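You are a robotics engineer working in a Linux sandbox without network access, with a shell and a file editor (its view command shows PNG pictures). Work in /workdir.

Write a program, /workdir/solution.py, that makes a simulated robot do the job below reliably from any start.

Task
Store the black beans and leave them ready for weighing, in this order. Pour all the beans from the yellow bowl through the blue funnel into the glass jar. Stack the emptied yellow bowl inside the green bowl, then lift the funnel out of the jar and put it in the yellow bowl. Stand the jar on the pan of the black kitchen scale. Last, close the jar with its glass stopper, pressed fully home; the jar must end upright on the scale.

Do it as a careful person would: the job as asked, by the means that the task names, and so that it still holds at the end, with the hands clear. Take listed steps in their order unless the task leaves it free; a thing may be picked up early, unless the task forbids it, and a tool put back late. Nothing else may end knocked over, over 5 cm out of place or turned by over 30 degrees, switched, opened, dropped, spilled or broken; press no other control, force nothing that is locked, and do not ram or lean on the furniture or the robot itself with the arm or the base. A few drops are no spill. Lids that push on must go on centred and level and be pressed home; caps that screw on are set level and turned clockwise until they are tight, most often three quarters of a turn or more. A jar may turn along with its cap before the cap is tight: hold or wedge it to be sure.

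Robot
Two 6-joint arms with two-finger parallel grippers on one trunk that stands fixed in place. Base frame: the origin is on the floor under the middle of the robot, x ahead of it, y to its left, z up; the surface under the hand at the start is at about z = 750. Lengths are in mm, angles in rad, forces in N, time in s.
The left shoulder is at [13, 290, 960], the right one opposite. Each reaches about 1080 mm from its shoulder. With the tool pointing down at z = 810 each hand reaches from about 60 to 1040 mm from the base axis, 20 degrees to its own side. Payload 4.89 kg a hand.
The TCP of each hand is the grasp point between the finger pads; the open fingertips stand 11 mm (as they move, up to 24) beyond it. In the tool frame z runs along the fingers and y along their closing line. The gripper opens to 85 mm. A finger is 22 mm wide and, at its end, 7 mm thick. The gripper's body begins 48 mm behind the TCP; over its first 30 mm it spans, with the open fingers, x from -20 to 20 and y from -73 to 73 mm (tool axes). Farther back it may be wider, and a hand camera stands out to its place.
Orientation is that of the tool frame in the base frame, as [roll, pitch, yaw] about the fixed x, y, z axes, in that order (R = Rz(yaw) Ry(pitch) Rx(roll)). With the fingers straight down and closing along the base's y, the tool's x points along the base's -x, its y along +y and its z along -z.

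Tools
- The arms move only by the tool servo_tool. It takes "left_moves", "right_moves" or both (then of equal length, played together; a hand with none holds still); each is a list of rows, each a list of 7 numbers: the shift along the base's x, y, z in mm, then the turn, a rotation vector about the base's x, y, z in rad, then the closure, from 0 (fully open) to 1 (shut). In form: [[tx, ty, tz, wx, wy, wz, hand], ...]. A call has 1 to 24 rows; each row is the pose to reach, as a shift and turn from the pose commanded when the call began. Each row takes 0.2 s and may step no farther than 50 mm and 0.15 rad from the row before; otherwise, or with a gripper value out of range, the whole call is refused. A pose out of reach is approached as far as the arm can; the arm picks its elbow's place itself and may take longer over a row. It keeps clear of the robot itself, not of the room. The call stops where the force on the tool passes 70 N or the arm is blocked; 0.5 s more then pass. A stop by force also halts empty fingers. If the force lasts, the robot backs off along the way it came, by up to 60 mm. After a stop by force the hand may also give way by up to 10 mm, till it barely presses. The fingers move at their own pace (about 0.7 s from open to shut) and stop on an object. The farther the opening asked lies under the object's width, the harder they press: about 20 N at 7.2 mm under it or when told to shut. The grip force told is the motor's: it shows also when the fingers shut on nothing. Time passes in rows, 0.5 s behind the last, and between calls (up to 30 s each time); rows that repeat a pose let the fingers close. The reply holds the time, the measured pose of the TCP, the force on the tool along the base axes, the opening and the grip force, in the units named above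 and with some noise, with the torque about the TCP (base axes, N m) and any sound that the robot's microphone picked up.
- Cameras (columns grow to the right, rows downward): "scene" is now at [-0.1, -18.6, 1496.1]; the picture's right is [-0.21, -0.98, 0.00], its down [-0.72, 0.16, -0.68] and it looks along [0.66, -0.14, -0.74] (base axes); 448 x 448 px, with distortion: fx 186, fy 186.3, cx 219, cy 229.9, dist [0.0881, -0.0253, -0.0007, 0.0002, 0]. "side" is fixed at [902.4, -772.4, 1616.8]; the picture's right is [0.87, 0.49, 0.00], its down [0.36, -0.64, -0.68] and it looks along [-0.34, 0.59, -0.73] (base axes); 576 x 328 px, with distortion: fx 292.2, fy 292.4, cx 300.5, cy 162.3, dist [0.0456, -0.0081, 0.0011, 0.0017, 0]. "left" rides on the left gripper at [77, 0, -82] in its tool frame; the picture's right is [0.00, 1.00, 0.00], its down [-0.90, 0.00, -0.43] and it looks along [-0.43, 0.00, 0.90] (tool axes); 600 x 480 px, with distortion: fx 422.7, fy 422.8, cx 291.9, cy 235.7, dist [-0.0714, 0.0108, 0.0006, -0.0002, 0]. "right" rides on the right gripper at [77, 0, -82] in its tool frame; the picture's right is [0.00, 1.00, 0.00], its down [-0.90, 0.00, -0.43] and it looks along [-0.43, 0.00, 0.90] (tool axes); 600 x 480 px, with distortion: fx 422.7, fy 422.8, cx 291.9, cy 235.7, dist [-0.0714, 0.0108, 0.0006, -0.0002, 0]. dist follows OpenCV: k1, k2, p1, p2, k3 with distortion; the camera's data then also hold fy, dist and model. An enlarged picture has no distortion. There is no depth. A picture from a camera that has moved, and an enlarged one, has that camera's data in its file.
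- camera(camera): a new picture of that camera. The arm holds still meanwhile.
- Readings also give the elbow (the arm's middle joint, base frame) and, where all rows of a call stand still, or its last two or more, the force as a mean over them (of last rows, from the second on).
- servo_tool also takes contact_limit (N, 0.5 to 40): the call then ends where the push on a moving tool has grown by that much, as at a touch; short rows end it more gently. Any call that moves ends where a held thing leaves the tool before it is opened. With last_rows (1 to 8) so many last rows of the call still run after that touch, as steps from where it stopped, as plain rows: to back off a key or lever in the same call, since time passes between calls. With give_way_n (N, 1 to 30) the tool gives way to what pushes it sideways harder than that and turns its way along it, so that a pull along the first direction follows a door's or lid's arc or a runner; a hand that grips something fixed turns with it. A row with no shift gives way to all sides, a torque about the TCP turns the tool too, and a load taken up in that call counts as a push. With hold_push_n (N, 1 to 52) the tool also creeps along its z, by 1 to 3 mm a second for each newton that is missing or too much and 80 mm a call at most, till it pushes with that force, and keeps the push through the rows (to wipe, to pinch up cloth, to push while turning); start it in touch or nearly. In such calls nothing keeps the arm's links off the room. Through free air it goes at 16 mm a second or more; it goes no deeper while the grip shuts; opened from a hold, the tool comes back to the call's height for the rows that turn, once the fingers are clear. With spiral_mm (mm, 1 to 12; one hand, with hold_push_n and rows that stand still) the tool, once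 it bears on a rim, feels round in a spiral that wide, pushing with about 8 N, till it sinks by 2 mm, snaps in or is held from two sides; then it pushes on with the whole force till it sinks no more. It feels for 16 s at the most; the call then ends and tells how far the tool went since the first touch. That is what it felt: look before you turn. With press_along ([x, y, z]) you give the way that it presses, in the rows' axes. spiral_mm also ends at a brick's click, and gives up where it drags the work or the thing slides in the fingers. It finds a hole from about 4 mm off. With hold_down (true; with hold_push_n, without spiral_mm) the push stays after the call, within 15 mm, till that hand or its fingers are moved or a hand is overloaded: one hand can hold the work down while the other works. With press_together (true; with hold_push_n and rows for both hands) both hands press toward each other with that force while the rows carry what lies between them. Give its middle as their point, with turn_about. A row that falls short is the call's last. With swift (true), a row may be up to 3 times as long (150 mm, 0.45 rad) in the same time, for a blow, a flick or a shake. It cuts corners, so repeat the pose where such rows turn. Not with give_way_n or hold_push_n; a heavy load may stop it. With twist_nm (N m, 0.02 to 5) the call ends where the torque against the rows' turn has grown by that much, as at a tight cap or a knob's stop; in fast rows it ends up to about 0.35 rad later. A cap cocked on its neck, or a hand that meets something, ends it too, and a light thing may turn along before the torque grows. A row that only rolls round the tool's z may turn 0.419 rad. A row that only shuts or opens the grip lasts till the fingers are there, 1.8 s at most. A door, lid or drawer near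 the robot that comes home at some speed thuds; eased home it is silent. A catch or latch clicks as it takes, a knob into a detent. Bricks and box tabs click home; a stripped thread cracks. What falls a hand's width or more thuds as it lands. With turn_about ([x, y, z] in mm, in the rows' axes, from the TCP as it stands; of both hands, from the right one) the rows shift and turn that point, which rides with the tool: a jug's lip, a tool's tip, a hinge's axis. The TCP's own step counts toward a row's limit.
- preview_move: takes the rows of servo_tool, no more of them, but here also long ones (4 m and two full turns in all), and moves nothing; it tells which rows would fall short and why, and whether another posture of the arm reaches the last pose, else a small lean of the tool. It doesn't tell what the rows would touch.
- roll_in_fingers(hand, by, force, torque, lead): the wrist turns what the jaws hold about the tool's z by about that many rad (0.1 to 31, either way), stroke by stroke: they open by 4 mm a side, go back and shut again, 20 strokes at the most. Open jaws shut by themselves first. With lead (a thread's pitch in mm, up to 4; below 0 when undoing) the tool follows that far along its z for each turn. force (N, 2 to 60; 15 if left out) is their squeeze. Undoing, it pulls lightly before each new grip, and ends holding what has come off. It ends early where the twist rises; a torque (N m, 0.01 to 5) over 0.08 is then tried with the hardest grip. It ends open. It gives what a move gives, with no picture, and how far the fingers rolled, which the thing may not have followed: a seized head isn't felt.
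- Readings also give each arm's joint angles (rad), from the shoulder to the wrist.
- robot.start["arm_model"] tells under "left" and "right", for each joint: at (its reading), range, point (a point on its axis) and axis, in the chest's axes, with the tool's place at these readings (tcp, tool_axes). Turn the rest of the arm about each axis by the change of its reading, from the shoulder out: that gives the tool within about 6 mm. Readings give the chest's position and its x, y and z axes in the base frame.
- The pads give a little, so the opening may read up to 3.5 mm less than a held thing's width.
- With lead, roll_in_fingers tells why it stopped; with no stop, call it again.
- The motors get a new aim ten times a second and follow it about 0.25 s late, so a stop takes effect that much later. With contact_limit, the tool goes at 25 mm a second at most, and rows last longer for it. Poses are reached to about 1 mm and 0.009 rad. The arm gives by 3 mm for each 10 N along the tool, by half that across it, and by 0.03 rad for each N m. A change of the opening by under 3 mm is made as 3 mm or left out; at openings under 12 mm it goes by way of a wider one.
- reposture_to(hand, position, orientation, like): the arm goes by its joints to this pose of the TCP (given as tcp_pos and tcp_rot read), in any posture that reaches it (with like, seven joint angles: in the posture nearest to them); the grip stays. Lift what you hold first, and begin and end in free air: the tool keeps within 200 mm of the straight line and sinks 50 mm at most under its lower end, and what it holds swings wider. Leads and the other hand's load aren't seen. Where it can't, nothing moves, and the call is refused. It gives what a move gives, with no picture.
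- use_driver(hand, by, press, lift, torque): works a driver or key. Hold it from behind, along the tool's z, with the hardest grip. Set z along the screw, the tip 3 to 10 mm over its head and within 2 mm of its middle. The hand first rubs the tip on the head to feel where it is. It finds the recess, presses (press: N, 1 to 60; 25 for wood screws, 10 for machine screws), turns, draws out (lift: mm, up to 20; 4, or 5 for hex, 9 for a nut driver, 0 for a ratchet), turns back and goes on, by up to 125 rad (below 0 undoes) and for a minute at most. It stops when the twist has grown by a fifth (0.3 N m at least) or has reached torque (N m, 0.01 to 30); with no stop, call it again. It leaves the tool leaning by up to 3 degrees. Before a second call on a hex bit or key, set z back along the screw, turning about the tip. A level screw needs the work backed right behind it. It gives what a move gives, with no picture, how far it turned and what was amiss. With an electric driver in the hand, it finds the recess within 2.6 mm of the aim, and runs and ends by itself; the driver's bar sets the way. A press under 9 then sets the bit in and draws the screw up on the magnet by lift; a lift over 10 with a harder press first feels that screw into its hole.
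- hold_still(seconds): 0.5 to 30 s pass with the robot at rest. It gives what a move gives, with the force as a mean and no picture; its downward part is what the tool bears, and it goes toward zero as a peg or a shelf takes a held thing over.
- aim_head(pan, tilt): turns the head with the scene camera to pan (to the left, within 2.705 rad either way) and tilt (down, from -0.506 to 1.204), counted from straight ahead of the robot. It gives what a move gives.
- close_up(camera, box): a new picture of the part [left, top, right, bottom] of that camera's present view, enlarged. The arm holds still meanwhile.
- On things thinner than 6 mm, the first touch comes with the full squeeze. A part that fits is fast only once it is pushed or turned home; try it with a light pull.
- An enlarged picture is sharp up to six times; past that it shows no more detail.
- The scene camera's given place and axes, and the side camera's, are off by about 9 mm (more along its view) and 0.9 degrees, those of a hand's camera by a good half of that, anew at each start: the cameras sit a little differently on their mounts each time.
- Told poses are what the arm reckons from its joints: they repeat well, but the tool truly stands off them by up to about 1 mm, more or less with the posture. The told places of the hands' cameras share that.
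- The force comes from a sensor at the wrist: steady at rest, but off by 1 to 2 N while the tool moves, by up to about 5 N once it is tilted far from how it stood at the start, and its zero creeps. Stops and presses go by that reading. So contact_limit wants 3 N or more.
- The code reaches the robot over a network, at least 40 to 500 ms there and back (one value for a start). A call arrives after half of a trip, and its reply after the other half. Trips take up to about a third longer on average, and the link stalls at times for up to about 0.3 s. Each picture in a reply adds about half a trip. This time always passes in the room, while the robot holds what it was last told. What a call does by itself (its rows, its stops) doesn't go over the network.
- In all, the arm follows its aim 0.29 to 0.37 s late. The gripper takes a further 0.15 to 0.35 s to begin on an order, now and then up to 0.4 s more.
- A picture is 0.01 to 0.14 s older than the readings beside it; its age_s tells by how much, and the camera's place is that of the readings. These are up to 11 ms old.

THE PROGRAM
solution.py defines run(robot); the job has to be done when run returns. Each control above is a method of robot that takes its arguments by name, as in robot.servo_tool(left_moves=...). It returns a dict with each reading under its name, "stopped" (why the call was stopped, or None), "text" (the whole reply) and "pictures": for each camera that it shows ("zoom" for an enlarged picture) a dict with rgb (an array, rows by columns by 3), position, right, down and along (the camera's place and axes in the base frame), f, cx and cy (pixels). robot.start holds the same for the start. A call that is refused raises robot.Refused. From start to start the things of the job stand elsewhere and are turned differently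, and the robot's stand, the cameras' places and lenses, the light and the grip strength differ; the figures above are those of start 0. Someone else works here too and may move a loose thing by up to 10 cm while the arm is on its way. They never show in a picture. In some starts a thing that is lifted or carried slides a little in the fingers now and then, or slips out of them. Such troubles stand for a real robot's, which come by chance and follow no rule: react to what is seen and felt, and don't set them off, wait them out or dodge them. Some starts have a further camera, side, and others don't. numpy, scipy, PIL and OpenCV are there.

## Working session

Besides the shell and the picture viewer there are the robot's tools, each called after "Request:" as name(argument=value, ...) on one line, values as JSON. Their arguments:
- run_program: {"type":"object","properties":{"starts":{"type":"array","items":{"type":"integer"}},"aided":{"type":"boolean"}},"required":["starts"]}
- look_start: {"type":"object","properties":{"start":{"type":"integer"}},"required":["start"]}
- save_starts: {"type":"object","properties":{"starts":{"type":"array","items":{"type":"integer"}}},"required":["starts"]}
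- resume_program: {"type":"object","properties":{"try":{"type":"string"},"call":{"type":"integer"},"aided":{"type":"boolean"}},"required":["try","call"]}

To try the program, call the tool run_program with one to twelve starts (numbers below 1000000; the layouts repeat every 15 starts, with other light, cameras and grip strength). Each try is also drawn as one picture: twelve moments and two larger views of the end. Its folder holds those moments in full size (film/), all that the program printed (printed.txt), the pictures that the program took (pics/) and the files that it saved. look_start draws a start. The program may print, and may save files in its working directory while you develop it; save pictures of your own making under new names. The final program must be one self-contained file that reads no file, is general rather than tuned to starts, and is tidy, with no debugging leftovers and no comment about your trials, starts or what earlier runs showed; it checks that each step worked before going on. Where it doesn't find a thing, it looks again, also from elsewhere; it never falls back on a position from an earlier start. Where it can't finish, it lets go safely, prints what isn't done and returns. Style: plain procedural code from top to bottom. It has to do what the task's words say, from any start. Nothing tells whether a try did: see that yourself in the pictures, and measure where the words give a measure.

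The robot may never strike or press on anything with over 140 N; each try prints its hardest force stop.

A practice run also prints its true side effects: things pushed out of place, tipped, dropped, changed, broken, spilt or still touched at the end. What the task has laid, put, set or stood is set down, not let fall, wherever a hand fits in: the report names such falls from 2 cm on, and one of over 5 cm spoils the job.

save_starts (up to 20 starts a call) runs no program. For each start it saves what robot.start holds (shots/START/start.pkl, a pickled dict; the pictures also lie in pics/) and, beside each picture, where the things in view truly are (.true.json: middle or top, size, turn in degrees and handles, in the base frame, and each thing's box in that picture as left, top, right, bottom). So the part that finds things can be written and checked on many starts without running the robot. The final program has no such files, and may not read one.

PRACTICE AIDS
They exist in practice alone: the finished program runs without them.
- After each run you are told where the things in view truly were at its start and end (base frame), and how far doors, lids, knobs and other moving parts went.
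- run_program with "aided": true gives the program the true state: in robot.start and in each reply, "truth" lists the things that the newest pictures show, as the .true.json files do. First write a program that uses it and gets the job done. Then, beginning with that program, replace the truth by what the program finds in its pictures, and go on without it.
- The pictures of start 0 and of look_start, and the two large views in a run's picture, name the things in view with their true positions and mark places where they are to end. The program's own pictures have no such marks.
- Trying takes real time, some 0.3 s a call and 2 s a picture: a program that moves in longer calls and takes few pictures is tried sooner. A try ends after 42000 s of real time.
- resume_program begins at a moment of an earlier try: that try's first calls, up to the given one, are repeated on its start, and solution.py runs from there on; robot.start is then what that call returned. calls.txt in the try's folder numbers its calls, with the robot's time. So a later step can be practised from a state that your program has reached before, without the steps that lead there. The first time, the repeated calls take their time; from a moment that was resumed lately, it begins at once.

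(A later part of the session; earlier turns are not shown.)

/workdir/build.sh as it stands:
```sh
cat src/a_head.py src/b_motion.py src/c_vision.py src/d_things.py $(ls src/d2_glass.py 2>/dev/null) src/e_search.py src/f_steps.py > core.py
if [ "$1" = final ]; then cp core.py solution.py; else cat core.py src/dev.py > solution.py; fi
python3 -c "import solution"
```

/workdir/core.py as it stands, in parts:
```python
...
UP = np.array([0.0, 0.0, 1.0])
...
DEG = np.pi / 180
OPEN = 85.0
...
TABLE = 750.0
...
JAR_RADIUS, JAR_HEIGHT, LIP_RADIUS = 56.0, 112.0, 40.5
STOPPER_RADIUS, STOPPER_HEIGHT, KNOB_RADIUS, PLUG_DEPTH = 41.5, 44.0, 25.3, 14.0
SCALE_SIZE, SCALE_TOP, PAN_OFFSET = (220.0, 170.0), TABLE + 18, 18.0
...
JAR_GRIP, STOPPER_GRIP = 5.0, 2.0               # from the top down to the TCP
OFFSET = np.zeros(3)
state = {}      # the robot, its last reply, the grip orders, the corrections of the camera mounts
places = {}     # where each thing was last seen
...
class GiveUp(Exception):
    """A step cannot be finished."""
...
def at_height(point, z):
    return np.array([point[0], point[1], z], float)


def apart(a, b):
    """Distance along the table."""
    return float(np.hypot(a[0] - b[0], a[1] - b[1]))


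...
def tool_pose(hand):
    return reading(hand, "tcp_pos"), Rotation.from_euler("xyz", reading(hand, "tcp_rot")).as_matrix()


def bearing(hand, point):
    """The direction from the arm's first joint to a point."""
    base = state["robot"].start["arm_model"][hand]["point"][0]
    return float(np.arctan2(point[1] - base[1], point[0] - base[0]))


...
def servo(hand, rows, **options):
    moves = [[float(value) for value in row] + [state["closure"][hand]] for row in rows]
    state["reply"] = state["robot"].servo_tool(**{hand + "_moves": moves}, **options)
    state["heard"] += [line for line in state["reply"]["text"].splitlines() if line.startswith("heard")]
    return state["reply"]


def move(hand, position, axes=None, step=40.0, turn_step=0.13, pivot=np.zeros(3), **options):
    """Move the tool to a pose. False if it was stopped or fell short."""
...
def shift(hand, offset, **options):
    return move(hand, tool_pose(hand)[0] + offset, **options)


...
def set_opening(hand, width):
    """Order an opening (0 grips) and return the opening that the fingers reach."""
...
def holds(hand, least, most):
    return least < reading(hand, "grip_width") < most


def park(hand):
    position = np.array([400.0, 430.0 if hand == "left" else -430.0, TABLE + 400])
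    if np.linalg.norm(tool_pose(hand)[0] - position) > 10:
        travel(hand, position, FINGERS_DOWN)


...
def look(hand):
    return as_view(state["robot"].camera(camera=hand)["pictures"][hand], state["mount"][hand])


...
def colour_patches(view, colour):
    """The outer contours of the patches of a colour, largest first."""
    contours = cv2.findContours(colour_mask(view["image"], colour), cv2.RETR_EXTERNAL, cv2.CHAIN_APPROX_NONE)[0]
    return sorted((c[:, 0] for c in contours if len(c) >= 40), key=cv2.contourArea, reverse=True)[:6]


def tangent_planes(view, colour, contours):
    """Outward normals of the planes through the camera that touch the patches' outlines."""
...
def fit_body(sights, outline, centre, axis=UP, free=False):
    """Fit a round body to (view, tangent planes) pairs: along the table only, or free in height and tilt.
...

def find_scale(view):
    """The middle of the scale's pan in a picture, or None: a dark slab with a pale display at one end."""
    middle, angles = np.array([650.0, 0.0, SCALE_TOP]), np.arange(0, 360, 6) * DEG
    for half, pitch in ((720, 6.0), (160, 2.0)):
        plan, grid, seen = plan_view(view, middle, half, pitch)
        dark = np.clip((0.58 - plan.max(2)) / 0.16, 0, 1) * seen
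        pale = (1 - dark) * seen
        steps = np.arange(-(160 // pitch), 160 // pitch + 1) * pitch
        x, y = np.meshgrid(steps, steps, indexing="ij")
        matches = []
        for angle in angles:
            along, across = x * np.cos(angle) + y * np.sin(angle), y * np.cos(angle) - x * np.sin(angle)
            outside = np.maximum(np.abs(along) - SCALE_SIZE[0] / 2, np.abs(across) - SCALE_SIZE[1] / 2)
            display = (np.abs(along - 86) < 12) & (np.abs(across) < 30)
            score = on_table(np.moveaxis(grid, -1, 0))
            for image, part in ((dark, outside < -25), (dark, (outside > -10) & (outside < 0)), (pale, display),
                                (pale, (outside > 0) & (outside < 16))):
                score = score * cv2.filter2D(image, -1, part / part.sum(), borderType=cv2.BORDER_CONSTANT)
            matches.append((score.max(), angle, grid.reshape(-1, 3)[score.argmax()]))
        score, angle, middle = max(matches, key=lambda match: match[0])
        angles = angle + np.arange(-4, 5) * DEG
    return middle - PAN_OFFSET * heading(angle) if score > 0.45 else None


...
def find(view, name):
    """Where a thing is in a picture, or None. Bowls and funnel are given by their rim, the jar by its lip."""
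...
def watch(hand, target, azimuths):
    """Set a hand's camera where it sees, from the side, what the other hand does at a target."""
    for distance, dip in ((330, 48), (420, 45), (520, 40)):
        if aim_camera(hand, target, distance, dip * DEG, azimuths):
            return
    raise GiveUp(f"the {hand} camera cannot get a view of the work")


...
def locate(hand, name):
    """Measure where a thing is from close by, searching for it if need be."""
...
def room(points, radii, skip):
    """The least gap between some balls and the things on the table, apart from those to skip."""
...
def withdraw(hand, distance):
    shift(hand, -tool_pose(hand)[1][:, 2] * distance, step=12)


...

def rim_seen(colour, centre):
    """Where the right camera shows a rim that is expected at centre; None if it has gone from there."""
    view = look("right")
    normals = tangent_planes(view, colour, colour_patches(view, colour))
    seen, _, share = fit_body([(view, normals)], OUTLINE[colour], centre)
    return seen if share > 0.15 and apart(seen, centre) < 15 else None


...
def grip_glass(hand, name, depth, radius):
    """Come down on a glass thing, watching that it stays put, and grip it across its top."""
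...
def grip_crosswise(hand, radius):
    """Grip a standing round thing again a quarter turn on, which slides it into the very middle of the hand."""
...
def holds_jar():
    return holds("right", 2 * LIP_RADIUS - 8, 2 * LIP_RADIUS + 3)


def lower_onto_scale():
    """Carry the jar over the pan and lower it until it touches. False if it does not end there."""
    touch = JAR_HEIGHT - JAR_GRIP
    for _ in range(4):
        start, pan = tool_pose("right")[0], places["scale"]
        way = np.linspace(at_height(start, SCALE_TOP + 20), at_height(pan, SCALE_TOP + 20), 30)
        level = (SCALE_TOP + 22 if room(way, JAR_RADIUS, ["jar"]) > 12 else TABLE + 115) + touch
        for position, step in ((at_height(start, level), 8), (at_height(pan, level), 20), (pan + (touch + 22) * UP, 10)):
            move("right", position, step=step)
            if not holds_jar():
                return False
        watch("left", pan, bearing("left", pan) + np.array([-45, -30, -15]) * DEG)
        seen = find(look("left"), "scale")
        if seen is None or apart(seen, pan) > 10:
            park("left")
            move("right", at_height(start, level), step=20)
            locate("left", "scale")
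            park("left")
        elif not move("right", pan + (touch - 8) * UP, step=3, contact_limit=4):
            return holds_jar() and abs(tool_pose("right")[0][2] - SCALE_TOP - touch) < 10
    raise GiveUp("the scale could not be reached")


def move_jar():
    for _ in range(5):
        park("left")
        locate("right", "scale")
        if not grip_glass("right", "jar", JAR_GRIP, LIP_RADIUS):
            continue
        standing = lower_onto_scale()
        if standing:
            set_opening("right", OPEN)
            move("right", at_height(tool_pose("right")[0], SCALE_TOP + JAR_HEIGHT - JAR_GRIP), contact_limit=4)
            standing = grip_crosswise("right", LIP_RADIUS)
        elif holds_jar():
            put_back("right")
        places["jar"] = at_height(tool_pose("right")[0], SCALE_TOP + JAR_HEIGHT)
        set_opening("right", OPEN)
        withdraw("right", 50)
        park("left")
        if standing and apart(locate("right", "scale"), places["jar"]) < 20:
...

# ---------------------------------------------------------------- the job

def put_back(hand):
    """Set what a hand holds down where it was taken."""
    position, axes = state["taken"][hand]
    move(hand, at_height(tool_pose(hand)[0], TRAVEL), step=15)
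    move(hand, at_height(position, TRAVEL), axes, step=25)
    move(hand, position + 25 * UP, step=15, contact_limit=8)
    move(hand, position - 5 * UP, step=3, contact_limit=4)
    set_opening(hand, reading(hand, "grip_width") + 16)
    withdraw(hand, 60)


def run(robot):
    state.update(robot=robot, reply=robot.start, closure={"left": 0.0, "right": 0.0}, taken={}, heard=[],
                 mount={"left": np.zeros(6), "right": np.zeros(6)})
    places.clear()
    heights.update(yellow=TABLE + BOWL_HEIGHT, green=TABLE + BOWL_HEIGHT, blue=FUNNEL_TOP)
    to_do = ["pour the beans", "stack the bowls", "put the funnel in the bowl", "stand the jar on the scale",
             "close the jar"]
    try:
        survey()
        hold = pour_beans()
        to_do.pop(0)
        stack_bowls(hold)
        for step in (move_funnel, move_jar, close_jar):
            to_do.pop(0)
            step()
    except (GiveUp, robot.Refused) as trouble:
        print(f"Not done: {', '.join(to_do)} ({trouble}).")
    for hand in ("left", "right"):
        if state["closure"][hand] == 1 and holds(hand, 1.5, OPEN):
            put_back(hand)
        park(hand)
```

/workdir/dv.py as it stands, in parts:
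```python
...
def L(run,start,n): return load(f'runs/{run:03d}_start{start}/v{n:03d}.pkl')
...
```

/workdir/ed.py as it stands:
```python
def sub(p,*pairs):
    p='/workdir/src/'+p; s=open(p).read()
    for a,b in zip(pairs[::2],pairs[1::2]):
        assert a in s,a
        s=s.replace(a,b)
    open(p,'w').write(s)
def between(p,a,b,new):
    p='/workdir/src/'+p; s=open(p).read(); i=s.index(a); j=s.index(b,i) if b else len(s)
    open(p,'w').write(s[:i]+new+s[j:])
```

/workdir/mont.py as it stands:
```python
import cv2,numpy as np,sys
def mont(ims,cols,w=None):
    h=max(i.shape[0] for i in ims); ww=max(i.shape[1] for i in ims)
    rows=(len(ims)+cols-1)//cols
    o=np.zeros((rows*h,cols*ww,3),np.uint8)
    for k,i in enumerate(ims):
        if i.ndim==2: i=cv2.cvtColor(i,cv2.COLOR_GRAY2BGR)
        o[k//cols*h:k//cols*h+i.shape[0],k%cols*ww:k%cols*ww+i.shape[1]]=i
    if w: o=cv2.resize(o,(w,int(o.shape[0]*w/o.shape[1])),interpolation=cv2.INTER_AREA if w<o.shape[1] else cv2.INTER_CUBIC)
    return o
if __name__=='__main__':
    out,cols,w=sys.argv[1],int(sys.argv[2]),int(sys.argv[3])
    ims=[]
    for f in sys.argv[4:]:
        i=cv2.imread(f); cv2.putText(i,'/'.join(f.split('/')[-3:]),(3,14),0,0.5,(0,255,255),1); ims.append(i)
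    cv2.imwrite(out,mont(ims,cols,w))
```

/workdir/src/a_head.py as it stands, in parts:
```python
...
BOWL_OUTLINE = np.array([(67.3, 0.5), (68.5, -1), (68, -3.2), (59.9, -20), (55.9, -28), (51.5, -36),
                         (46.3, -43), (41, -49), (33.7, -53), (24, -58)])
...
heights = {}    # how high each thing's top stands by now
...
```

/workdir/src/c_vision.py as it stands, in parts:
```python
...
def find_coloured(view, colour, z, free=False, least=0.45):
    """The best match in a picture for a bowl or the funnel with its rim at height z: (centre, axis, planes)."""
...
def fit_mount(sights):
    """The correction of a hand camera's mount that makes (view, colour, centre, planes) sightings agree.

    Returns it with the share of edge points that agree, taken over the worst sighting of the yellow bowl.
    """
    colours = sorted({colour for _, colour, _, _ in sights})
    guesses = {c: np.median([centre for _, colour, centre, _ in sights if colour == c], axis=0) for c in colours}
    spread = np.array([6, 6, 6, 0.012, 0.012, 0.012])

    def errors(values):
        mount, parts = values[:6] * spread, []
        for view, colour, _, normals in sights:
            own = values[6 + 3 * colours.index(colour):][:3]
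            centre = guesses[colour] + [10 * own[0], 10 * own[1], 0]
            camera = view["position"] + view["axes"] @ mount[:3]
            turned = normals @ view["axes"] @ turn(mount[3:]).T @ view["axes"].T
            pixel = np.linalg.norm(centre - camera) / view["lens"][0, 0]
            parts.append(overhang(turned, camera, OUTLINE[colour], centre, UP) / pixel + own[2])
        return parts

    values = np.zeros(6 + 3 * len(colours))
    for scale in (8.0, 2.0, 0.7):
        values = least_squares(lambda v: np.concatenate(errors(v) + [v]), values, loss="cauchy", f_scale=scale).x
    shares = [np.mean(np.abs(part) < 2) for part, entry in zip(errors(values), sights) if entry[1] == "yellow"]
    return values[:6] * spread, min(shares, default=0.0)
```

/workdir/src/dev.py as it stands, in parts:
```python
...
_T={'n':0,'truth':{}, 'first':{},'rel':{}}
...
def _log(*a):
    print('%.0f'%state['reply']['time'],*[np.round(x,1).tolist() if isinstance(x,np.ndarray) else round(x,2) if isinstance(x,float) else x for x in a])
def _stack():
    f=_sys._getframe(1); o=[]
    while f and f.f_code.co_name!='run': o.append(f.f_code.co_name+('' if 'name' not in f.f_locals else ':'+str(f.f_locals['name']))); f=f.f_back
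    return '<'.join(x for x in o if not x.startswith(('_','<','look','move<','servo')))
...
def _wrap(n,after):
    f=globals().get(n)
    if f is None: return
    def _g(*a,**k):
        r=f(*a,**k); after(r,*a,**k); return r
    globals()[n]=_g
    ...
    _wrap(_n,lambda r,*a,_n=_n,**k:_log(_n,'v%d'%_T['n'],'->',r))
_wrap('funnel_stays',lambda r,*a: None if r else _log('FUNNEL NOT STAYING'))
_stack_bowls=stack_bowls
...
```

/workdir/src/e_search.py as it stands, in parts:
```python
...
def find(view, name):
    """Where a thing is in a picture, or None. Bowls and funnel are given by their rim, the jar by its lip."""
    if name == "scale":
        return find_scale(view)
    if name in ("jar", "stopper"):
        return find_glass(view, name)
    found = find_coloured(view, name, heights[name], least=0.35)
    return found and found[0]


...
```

View /workdir/v/a.png

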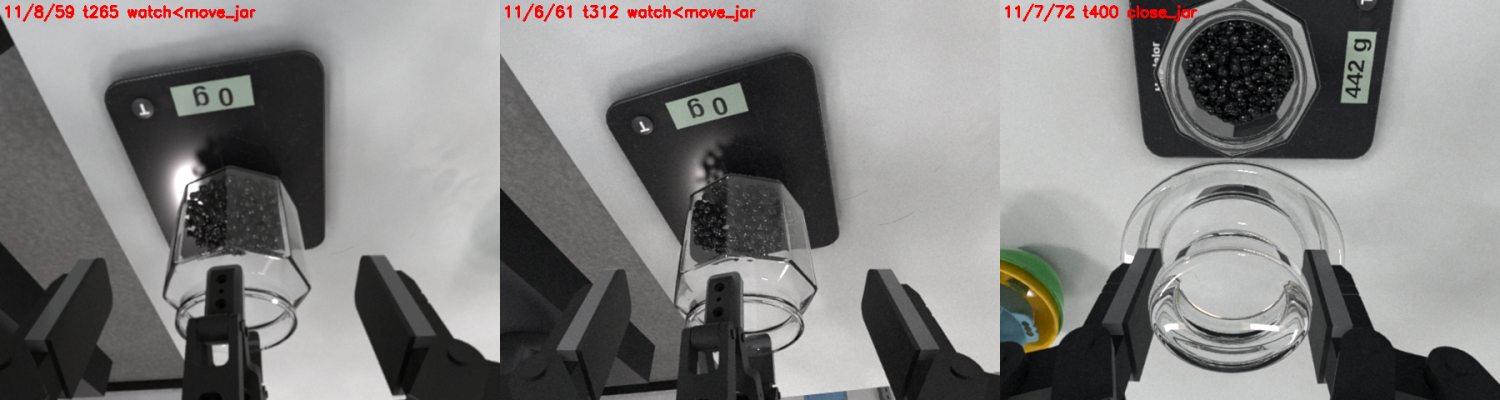

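```bash
cd /workdir && python3 - <<'E'
from ed import *
sub('d_things.py','def find_scale(view):','def find_scale(view, least=0.45):','if score > 0.45 else','if score > least else')
between('f_steps.py','def lower_onto_scale','# ---------------------------------------------------------------- the job','''def lower_onto_scale():
    """Carry the jar over the pan and lower it until it touches. False if it does not end there."""
    start, touch, sure = tool_pose("right")[0], JAR_HEIGHT - JAR_GRIP, False
    for _ in range(4):
        pan = places["scale"]
        way = np.linspace(at_height(start, SCALE_TOP + 20), at_height(pan, SCALE_TOP + 20), 30)
        level = (SCALE_TOP + 22 if room(way, JAR_RADIUS, ["jar"]) > 12 else TABLE + 115) + touch
        for position, step in ((at_height(start, level), 8), (at_height(pan, level), 20), (pan + (touch + 22) * UP, 10)):
            move("right", position, step=step)
            if not holds_jar():
                return False
        watch("left", pan, bearing("left", pan) + np.array([-45, -30, -15]) * DEG)
        seen = find_scale(look("left"), least=0.25)
        park("left")
        if sure or (seen is not None and apart(seen, pan) < 10):
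            move("right", pan + (touch - 10) * UP, step=3, contact_limit=4)
            return holds_jar() and -6 < tool_pose("right")[0][2] - SCALE_TOP - touch < 12
        move("right", at_height(pan, level), step=10)
        move("right", at_height(start, level), step=20)
        sure = apart(locate("left", "scale"), pan) < 10
        park("left")
    raise GiveUp("the scale could not be reached")


def move_jar():
    """Stand the jar on the pan; its place there is then known from the hand that centred it."""
    for _ in range(5):
        park("left")
        locate("right", "scale")
        if not grip_glass("right", "jar", JAR_GRIP, LIP_RADIUS):
            continue
        standing = lower_onto_scale()
        places["jar"] = at_height(tool_pose("right")[0], SCALE_TOP + JAR_HEIGHT)
        if standing:
            set_opening("right", OPEN)
            move("right", places["jar"] - JAR_GRIP * UP, contact_limit=4)
            standing = grip_crosswise("right", LIP_RADIUS)
        elif holds_jar():
            put_back("right")
        set_opening("right", OPEN)
        withdraw("right", 50)
        if standing:
            park("right")
            return
    raise GiveUp("the jar does not stand on the scale")


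# ---------------------------------------------------------------- the stopper

def holds_stopper():
    return holds("left", 2 * KNOB_RADIUS - 6, 2 * KNOB_RADIUS + 4)


def press(force, rows=10, **options):
    servo("left", np.zeros((rows, 6)), hold_push_n=force, **options)


def snapped():
    return any("snap" in sound for sound in state["heard"])


def load():
    """The weight that the left hand bears."""
    return -state["robot"].hold_still(seconds=1.0)["left_wrist_force"][2]


def seat_stopper():
    """Lower the held stopper into the jar's mouth and press it home. False if it is not fast then."""
    on_lip = places["jar"] + (STOPPER_HEIGHT - STOPPER_GRIP) * UP + OFFSET
    home = on_lip - PLUG_DEPTH * UP
    if not move("left", on_lip + 30 * UP, step=25) or not move("left", on_lip + 9 * UP, step=7):
        return False
    state["heard"].clear()
    own_weight = load()
    move("left", home - 3 * UP, step=2, contact_limit=6)
    if holds_stopper() and tool_pose("left")[0][2] > home[2] + 8:
        press(10, spiral_mm=5)
    for force in (15, 30, 50):
        if holds_stopper() and not snapped() and abs(tool_pose("left")[0][2] - home[2]) < 8:
            press(force)
    if not holds_stopper():
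        return False
    press(2, 8)
    if snapped():
        return True

    # No snap was heard: a light pull tells whether the jar comes along.
    shift("left", 5 * UP, step=1)
    fast = load() > own_weight + 2.2
    if fast:
        shift("left", -5 * UP, step=1)
    return fast


def close_jar():
    sure = False
    for _ in range(6):
        if not grip_glass("left", "stopper", STOPPER_GRIP, KNOB_RADIUS) or not grip_crosswise("left", KNOB_RADIUS):
            continue
        lip, (position, axes) = places["jar"], tool_pose("left")
        move("left", at_height(position, lip[2] + 75), step=12)
        if holds_stopper():
            move("left", lip + 145 * UP - 46 * axes[:, 0], step=25)
        if not holds_stopper():
            continue
        seen = find(look("left"), "jar")
        if (sure or (seen is not None and apart(seen, lip) < 6)) and seat_stopper():
            set_opening("left", OPEN)
            withdraw("left", 50)
            return
        if holds_stopper():
            put_back("left")
            move_jar()
            sure = True
    raise GiveUp("the stopper is not pressed home")


''')
s=open('src/f_steps.py').read(); i=s.index('def put_back'); j=s.index('def run(')
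pb=s[i:j]; s=s[:i]+s[j:]; s=s.replace('def rim_seen',pb+'def rim_seen'); open('src/f_steps.py','w').write(s)
sub('dev.py',"_wrap('funnel_stays'","_wrap('load',lambda r:_log('load',float(r)))\n_wrap('put_back',lambda r,h:_log('PUT BACK',h,_stack()))\n_wrap('grip_crosswise',lambda r,h,_:_log('crosswise',h,r,tool_pose(h)[0]))\n_wrap('funnel_stays'")
E
sh build.sh; grep -n "OFFSET" core.py | head
```

```text
25:SCALE_SIZE, SCALE_TOP, PAN_OFFSET = (220.0, 170.0), TABLE + 18, 18.0
50:OFFSET = np.zeros(3)
492:    return middle - PAN_OFFSET * heading(angle) if score > least else None
1122:    on_lip = places["jar"] + (STOPPER_HEIGHT - STOPPER_GRIP) * UP + OFFSET
```

Request:
run_program(starts=[9,12,13,14], aided=true)

```text
start 9: the program ran to its end; ended at 386 s after 210 calls; force stops 0; side effects: none; picture: runs/014_start9/film.png
truly, at the start (base frame, mm): bowl middle [548.0, -17.0, 779.0], turned 90.0 degrees; glass jar middle [673.0, -28.0, 806.0], turned 85.0 degrees; green bowl top [846.0, -194.0, 755.0], turned -156.0 degrees; funnel middle [673.0, -32.0, 856.0], turned 90.0 degrees; yellow bowl top [548.0, -17.0, 755.0], turned 90.0 degrees; kitchen scale pan top [370.0, -50.0, 768.0], turned -180.0 degrees; glass stopper middle [648.0, 313.0, 772.0], turned 90.0 degrees
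truly, at the end (base frame, mm): bowl middle [843.0, -194.0, 792.0], turned 85.0 degrees; glass jar middle [369.0, -50.0, 824.0], turned 82.0 degrees; green bowl top [846.0, -194.0, 755.0], turned -156.0 degrees; funnel middle [846.0, -197.0, 804.0], turned 93.0 degrees; yellow bowl top [842.0, -194.0, 768.0], turned 85.0 degrees; kitchen scale pan top [370.0, -50.0, 768.0], turned -180.0 degrees
truly, parts that move: kitchen scale tare button slides from 0 (shut) to 2 (open) mm: -0 at the start, -0 to -0 on the way, -0 at the end
10 locate v1 left yellow [548.8, -21.7, 808.0] err [0.8, -4.7]
32 mount [2.7, 2.1, -0.1, 8.8, 6.7, 7.6] agree 0.9 14
42 locate v8 right yellow [548.5, -16.6, 808.0] err [0.5, 0.4]
63 mount [-2.5, 0.2, -8.3, -6.8, 5.7, -7.8] agree 0.89 13
67 locate v15 right green [847.2, -193.4, 808.0] err [1.2, 0.6]
70 locate v16 right blue [674.1, -27.1, 892.0] err [1.1, 0.9]
72 locate v17 right yellow [548.9, -16.1, 808.0] err [0.9, 0.9]
92 grip right 4.0
104 INHAND v20 yellow bowl [35.7, -43.8, 73.5] tilt None
104 held v21 yellow [10.6, -60.8, 30.8] [-28.0, -19.1, -46.2] tilt 3.4 err ([-0.0, -1.0, -0.7], 3) w 3.2
110 INHAND v22 yellow bowl [32.7, -42.2, 79.6] tilt None
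110 held v23 yellow [10.5, -61.1, 35.3] [-25.4, -20.6, -47.0] tilt 27.4 err ([0.3, -1.0, -0.0], 27) w 3.2
167 INHAND v40 yellow bowl [25.4, -43.2, 82.0] tilt None
167 held v41 yellow [8.0, -60.8, 36.1] [-20.1, -19.3, -50.1] tilt 91.8 err ([0.2, -0.1, 1.1], 92) w 2.8
183 beans_seen v44 -> False
222 PUT v49 yellow bowl [841.0, -194.0, 768.0] tilt None
222 nested v49 -> True
225 spill view v50
228 locate v51 right blue [674.3, -28.0, 892.0] err [1.3, 0.0]
247 grip right 5.2
255 INHAND v54 funnel [-4.2, 36.1, 47.4] tilt 2
260 servo stopped in row 12 (right hand): TOUCH  [] [804.0, -192.1, 848.2] [0.6, 0.3, 1.4] w 4.8 move<carry<lower_into_yellow<move_funnel
270 PUT v55 funnel [846.0, -197.0, 804.0] tilt 5
270 funnel_in_bowl v55 -> True
274 locate v56 right scale [370.0, -50.0, 768.0] err [0.0, 0.0]
279 locate v57 right jar [673.5, -25.9, 862.0] err [1.5, 1.1]
293 grip right 80.8
305 INHAND v59 glass jar [0.2, -0.3, 54.6] tilt 0
314 servo stopped in row 9 (right hand): TOUCH  [] [369.4, -50.1, 879.2] [-0.9, -0.2, -1.7] w 80.0 move<lower_onto_scale<move_jar
323 grip right 80.0
323 crosswise right True [369.7, -49.9, 877.0]
336 PUT v60 glass jar [369.0, -50.0, 824.0] tilt 0
336 locate v60 left stopper [647.5, 312.8, 794.0] err [-0.5, -0.2]
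346 grip left 50.8
354 grip left 50.8
354 crosswise left True [647.8, 313.2, 792.2]
362 INHAND v62 glass stopper [-0.4, -0.6, 21.6] tilt 0
366 load 1.1
372 servo stopped in row 14 (left hand): TOUCH  [] [368.9, -50.3, 911.6] [0.5, -0.1, 0.8] w 50.8 move<seat_stopper<close_jar
375 servo  15 ['heard: snap'] [369.0, -50.1, 910.1] [-1.8, 2.4, 12.2] w 50.8 press<seat_stopper<close_jar
377 servo  2 [] [369.0, -50.1, 910.1] [0.3, 0.0, -0.2] w 50.8 press<seat_stopper<close_jar
real 485 pics 62

start 12: the program ran to its end; ended at 47 s after 32 calls; force stops 0; side effects: none; picture: runs/014_start12/film.png
truly, at the start (base frame, mm): bowl middle [581.0, -169.0, 779.0], turned 90.0 degrees; glass jar middle [691.0, -26.0, 806.0], turned 85.0 degrees; green bowl top [795.0, -314.0, 755.0], turned 109.0 degrees; funnel middle [691.0, -30.0, 856.0], turned 90.0 degrees; yellow bowl top [581.0, -169.0, 755.0], turned 90.0 degrees; kitchen scale pan top [388.0, -48.0, 768.0], turned -180.0 degrees
truly, at the end (base frame, mm): bowl middle [581.0, -169.0, 779.0], turned 90.0 degrees; glass jar middle [691.0, -26.0, 806.0], turned 85.0 degrees; green bowl top [795.0, -314.0, 755.0], turned 109.0 degrees; funnel middle [691.0, -30.0, 856.0], turned 90.0 degrees; yellow bowl top [581.0, -169.0, 755.0], turned 90.0 degrees; kitchen scale pan top [388.0, -48.0, 768.0], turned -180.0 degrees
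truly, parts that move: kitchen scale tare button slides from 0 (shut) to 2 (open) mm: -0 at the start, -0 to -0 on the way, -0 at the end
Not done: pour the beans, stack the bowls, put the funnel in the bowl, stand the jar on the scale, close the jar (the yellow bowl was not found).
real 49 pics 12

start 13: the program ran to its end; ended at 409 s after 237 calls; force stops 0; side effects: none; picture: runs/014_start13/film.png
truly, at the start (base frame, mm): bowl middle [670.0, 70.0, 779.0], turned 92.0 degrees; glass jar middle [773.0, -183.0, 806.0], turned 85.0 degrees; green bowl top [600.0, -452.0, 755.0], turned -87.0 degrees; funnel middle [773.0, -187.0, 856.0], turned 90.0 degrees; yellow bowl top [670.0, 70.0, 755.0], turned 92.0 degrees; kitchen scale pan top [470.0, -205.0, 768.0], turned -180.0 degrees
truly, at the end (base frame, mm): bowl middle [597.0, -451.0, 790.0], turned 50.0 degrees; glass jar middle [470.0, -206.0, 824.0], turned 86.0 degrees; green bowl top [599.0, -453.0, 755.0], turned -86.0 degrees; funnel middle [599.0, -458.0, 802.0], turned 91.0 degrees; yellow bowl top [596.0, -450.0, 766.0], turned 50.0 degrees; kitchen scale pan top [470.0, -205.0, 768.0], turned -180.0 degrees; glass stopper middle [470.0, -206.0, 888.0], turned 94.0 degrees; bowl middle [599.0, -453.0, 779.0], turned -86.0 degrees
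truly, parts that move: kitchen scale tare button slides from 0 (shut) to 2 (open) mm: -0 at the start, -0 to -0 on the way, -0 at the end
rip right 4.8
98 INHAND v18 yellow bowl [38.7, -44.2, 63.3] tilt None
98 held v19 yellow [8.1, -61.1, 24.5] [-32.9, -18.8, -43.0] tilt 2.2 err ([-1.2, 0.0, -0.8], 2) w 4.8
105 held v23 yellow [7.9, -60.8, 24.7] [-32.9, -19.3, -42.8] tilt 49.2 err ([-1.5, -0.7, -1.3], 49) w 4.8
121 held v29 yellow [7.2, -61.0, 25.3] [-32.4, -19.3, -43.2] tilt 74.0 err ([-0.6, -1.3, -1.7], 74) w 4.8
127 INHAND v30 yellow bowl [35.8, -44.5, 67.9] tilt None
127 held v31 yellow [6.9, -61.2, 26.2] [-30.6, -18.9, -44.6] tilt 76.7 err ([-0.7, -0.5, -0.7], 76) w 4.8
144 held v37 yellow [6.8, -61.2, 27.0] [-29.5, -19.5, -45.1] tilt 92.4 err ([-0.4, -1.1, -1.7], 93) w 4.8
155 held v41 yellow [6.4, -61.3, 27.1] [-29.4, -19.5, -45.2] tilt 100.2 err ([-0.8, -1.8, -1.8], 100) w 4.8
163 beans_seen v42 -> False
183 INHAND v45 yellow bowl [33.7, -44.6, 69.5] tilt None
183 held v46 yellow [7.9, -60.7, 27.7] [-28.4, -19.0, -46.0] tilt 1.8 err ([-0.4, 1.0, -1.3], 2) w 4.5
202 PUT v47 yellow bowl [595.0, -450.0, 766.0] tilt None
202 nested v47 -> True
206 spill view v48
208 locate v49 right blue [773.4, -183.4, 892.0] err [0.4, -0.4]
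226 grip right 5.1
233 INHAND v52 funnel [-5.4, 36.8, 47.1] tilt 2
238 servo stopped in row 9 (right hand): TOUCH  [] [556.6, -451.4, 851.7] [-0.3, 0.1, 0.5] w 4.8 move<carry<lower_into_yellow<move_funnel
246 PUT v53 funnel [599.0, -458.0, 802.0] tilt 4
246 funnel_in_bowl v53 -> True
269 locate v58 right scale [470.0, -206.0, 768.0] err [0.0, -1.0]
274 locate v59 right jar [771.1, -181.7, 862.0] err [-0.9, 0.3]
282 grip right 80.6
298 INHAND v61 glass jar [0.9, -0.3, 52.9] tilt 0
307 servo stopped in row 10 (right hand): TOUCH  [] [470.3, -205.6, 876.5] [0.3, 0.1, -2.4] w 80.6 move<lower_onto_scale<move_jar
315 grip right 80.6
315 crosswise right True [470.3, -205.7, 876.5]
330 PUT v62 glass jar [470.0, -205.0, 824.0] tilt 0
358 locate v67 left stopper [746.3, 263.1, 794.0] err [-1.7, 0.1]
368 grip left 50.9
375 grip left 50.9
375 crosswise left True [745.6, 263.4, 792.3]
385 INHAND v69 glass stopper [-0.0, 0.1, 20.6] tilt 0
388 load 0.9
393 servo stopped in row 13 (left hand): TOUCH  [] [470.1, -205.8, 910.5] [0.2, 0.4, 0.9] w 50.6 move<seat_stopper<close_jar
395 servo  15 [] [470.5, -206.1, 910.3] [-1.6, 2.8, 14.3] w 50.6 press<seat_stopper<close_jar
398 servo  30 ['heard: snap'] [470.2, -205.7, 909.0] [-4.3, 5.8, 28.5] w 50.6 press<seat_stopper<close_jar
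400 servo  2 [] [470.2, -205.7, 909.1] [-0.3, 0.6, 0.3] w 50.6 press<seat_stopper<close_jar
real 504 pics 69

start 14: the program ran to its end; ended at 343 s after 217 calls; force stops 0; side effects: none; picture: runs/014_start14/film.png
truly, at the start (base frame, mm): bowl middle [654.0, -188.0, 779.0], turned 6.0 degrees; glass jar middle [673.0, -19.0, 806.0], turned 85.0 degrees; green bowl top [578.0, -450.0, 755.0], turned -152.0 degrees; funnel middle [673.0, -23.0, 856.0], turned 90.0 degrees; yellow bowl top [654.0, -188.0, 755.0], turned 6.0 degrees; kitchen scale pan top [370.0, -41.0, 768.0], turned -180.0 degrees; bowl middle [578.0, -450.0, 779.0], turned -152.0 degrees
truly, at the end (base frame, mm): bowl middle [575.0, -449.0, 793.0], turned -5.0 degrees; glass jar middle [370.0, -41.0, 824.0], turned 85.0 degrees; green bowl top [578.0, -450.0, 755.0], turned -152.0 degrees; funnel middle [578.0, -455.0, 805.0], turned 89.0 degrees; yellow bowl top [574.0, -449.0, 769.0], turned -5.0 degrees; kitchen scale pan top [370.0, -41.0, 768.0], turned -180.0 degrees; bowl middle [578.0, -450.0, 779.0], turned -152.0 degrees
truly, parts that move: kitchen scale tare button slides from 0 (shut) to 2 (open) mm: -0 at the start, -0 to -0 on the way, -0 at the end
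5, 24.2] [-31.6, -18.8, -44.0] tilt 73.8 err ([0.5, -2.0, -1.3], 74) w 4.3
120 held v34 yellow [8.4, -60.6, 23.5] [-31.9, -18.8, -43.7] tilt 79.3 err ([-0.0, -1.8, -1.7], 80) w 4.3
125 held v36 yellow [8.0, -60.2, 23.7] [-31.7, -18.7, -43.9] tilt 83.4 err ([-0.1, -2.7, -1.7], 84) w 4.3
130 held v38 yellow [7.6, -60.3, 22.8] [-32.3, -18.4, -43.6] tilt 88.7 err ([-0.3, -2.4, -1.2], 88) w 4.3
136 held v40 yellow [7.5, -60.2, 23.5] [-31.8, -18.4, -43.9] tilt 91.8 err ([-0.1, -2.4, -1.1], 92) w 4.3
141 held v42 yellow [7.0, -60.4, 22.9] [-32.4, -18.2, -43.6] tilt 97.8 err ([-0.2, -2.1, -1.5], 97) w 4.3
146 INHAND v43 yellow bowl [37.9, -46.4, 61.7] tilt None
146 held v44 yellow [6.7, -60.5, 23.0] [-32.3, -18.2, -43.7] tilt 101.3 err ([-0.8, -2.2, -1.2], 101) w 4.3
154 beans_seen v45 -> False
171 INHAND v46 yellow bowl [37.7, -45.7, 64.0] tilt None
171 held v47 yellow [8.2, -60.9, 23.9] [-32.1, -17.9, -44.0] tilt 0.6 err ([-0.2, 0.3, -0.9], 1) w 4.3
191 PUT v50 yellow bowl [573.0, -449.0, 769.0] tilt None
191 nested v50 -> True
194 spill view v51
197 locate v52 right blue [674.0, -20.5, 892.0] err [1.0, -1.5]
214 grip right 5.2
222 INHAND v55 funnel [-3.7, 35.9, 46.5] tilt 1
227 servo stopped in row 12 (right hand): TOUCH  [] [535.2, -450.5, 847.2] [-0.4, 0.2, 1.0] w 5.2 move<carry<lower_into_yellow<move_funnel
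235 PUT v56 funnel [578.0, -455.0, 805.0] tilt 4
235 funnel_in_bowl v56 -> True
239 locate v57 right scale [370.0, -42.0, 768.0] err [0.0, -1.0]
243 locate v58 right jar [674.2, -18.7, 862.0] err [2.2, -0.7]
254 grip right 80.9
266 INHAND v60 glass jar [0.9, 0.6, 52.9] tilt 0
274 servo stopped in row 9 (right hand): TOUCH  [] [370.0, -41.3, 876.4] [-0.3, -0.4, -2.7] w 80.9 move<lower_onto_scale<move_jar
282 grip right 80.9
282 crosswise right True [369.9, -41.4, 876.7]
292 PUT v61 glass jar [369.0, -41.0, 824.0] tilt 0
296 locate v62 left stopper [648.2, 313.8, 794.0] err [0.2, 0.8]
305 grip left 50.8
312 grip left 50.8
312 crosswise left True [645.1, 313.5, 792.5]
319 INHAND v64 glass stopper [0.4, -0.5, 20.2] tilt 0
322 load 1.2
327 servo stopped in row 14 (left hand): TOUCH  [] [370.1, -40.7, 909.9] [-0.4, 0.4, 0.1] w 50.8 move<seat_stopper<close_jar
330 servo  15 [] [370.1, -40.9, 909.7] [-2.6, 2.7, 12.3] w 50.8 press<seat_stopper<close_jar
332 servo  30 ['heard: snap'] [369.7, -41.0, 908.6] [-4.7, 5.7, 28.6] w 50.8 press<seat_stopper<close_jar
335 servo  2 [] [369.6, -41.0, 908.6] [-0.3, 0.6, 0.1] w 50.8 press<seat_stopper<close_jar
real 448 pics 64
```

```bash
cd /workdir && python3 dv.py 14 4 1600 12/1:y 2:y 3:y 4:y 5:y 6:y 7:y 8:y 9:y 10:y 11:y 12:y; cat runs/014_start12/calls.txt | head -40 | tr '\n' ';'
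```

```text
1 2.2 s servo_tool;2 4.1 s servo_tool;3 4.3 s close_up;4 5.3 s close_up;5 10.5 s servo_tool;6 10.6 s camera;7 12.6 s servo_tool;8 12.8 s camera;9 14.8 s servo_tool;10 14.9 s camera;11 19.3 s servo_tool;12 19.4 s close_up;13 23.6 s servo_tool;14 23.8 s camera;15 24.0 s close_up;16 25.2 s servo_tool;17 25.3 s camera;18 28.3 s servo_tool;19 28.4 s camera;20 31.0 s servo_tool;21 31.1 s camera;22 33.1 s servo_tool;23 33.2 s camera;24 35.9 s servo_tool;25 36.0 s camera;26 39.0 s servo_tool;27 39.2 s camera;28 41.7 s servo_tool;29 41.9 s camera;30 44.4 s servo_tool;31 44.6 s camera;32 46.9 s servo_tool;
```

View /workdir/v/a.png

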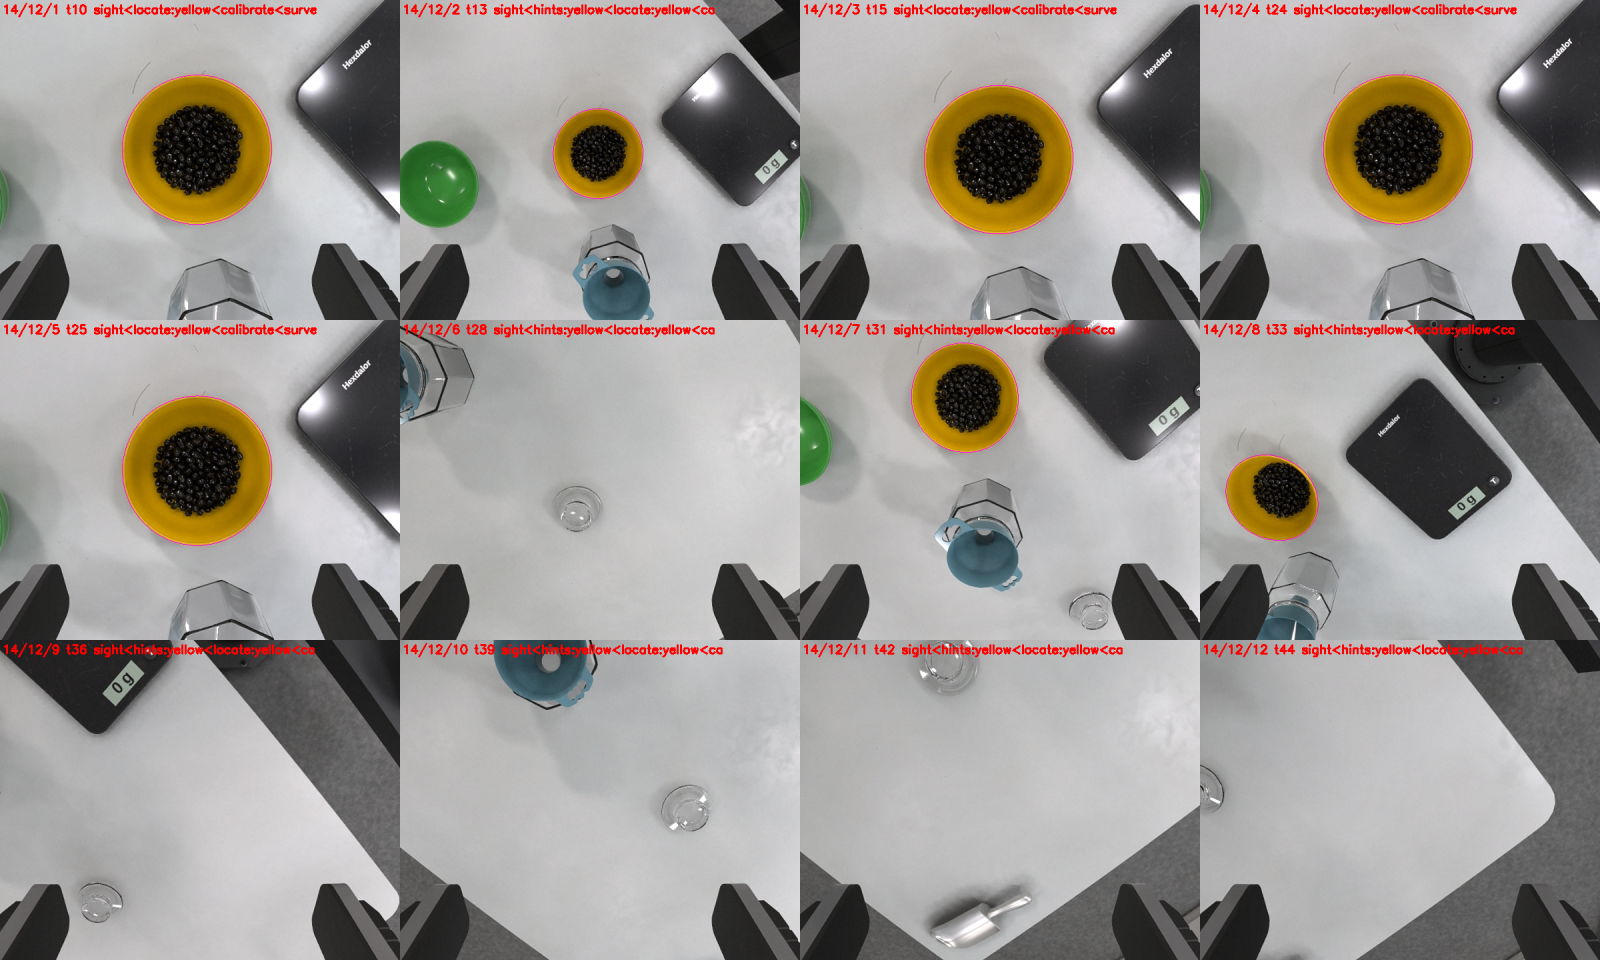

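```bash
cd /workdir && cat > t17.py <<'E'
from dv import *
for n in (1,2,7):
    d=L(14,12,n); v=d['view']
    nm=tangent_planes(v,'yellow',colour_patches(v,'yellow')[:1])
    for free in (False,True): print(n,free,fit_body([(v,nm)],BOWL_OUTLINE,np.array([581,-169,808.]),free=free))
E
python3 t17.py
```

```text
1 False (array([ 580.83185298, -168.83941649,  808.        ]), array([0., 0., 1.]), np.float64(0.2916666666666667))
1 True (array([ 586.69800751, -167.21899758,  831.92587881]), array([ 0.00490101, -0.00340723,  0.99998219]), np.float64(1.0))
2 False (array([ 584.01241198, -167.59228658,  808.        ]), array([0., 0., 1.]), np.float64(0.375))
2 True (array([ 587.48380863, -167.97934364,  831.86056542]), array([ 0.01932499, -0.01955862,  0.99962193]), np.float64(1.0))
7 False (array([ 580.57883549, -173.55136503,  808.        ]), array([0., 0., 1.]), np.float64(0.3333333333333333))
7 True (array([ 582.2504077 , -171.96170676,  832.50386492]), array([0.00682306, 0.00792137, 0.99994535]), np.float64(1.0))
```

```bash
cd /workdir && python3 - <<'E'
from ed import *
sub('e_search.py','''    found = find_coloured(view, name, heights[name], least=0.35)
    return found and found[0]
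''','''    for free, least in ((False, 0.45), (True, 0.6), (False, 0.35)):
        found = find_coloured(view, name, heights[name], free, least)
        if found and found[1][2] > np.cos(20 * DEG) and abs(found[0][2] - heights[name]) < 50:
            return found[0]
    return None
''')
sub('c_vision.py','np.array([6, 6, 6, 0.012','np.array([6, 6, 11, 0.012')
sub('dev.py','''    print('%.0f'%state['reply']['time'],*[np.round(x,1).tolist() if isinstance(x,np.ndarray) else round(x,2) if isinstance(x,float) else x for x in a])
''','''    s=' '.join(map(str,['%.0f'%state['reply']['time'],*[np.round(x,1).tolist() if isinstance(x,np.ndarray) else round(x,2) if isinstance(x,float) else x for x in a]]))
    open('log.txt','a').write(s+'\\n')
    if any(k in s for k in ('MOVED','PUT BACK','SHORT','NOT STAY','not seen')) or _T.get('all'): print(s[:150])
''')
E
sh build.sh; python3 - <<'E'
from dv import *
for s in (9,13,14):
    print(s,[ (n,L(14,s,n)['reply']['right_gripper_force'],L(14,s,n)['reply']['left_gripper_force']) for n in (22,54,55,59,60,61,62)])
E
python3 dv.py 14 3 1500 9/50 13/48 14/51
```

```text
9 [(22, 23.1, 0.1), (54, 25.6, 0.1), (55, 0.1, 0.1), (59, 26.3, 0.1), (60, 0.0, 0.0), (61, 0.0, 0.2), (62, 0.1, 27.4)]
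13 [(22, 35.3, 0.0), (54, 0.1, 0.1), (55, 0.1, 0.2), (59, 0.1, 0.1), (60, 0.1, 0.0), (61, 38.3, 0.0), (62, 0.1, 0.1)]
14 [(22, 33.7, 0.1), (54, 0.1, 0.2), (55, 34.6, 0.0), (59, 0.1, 0.1), (60, 36.6, 0.0), (61, 0.1, 0.0), (62, 0.0, 0.0)]
```

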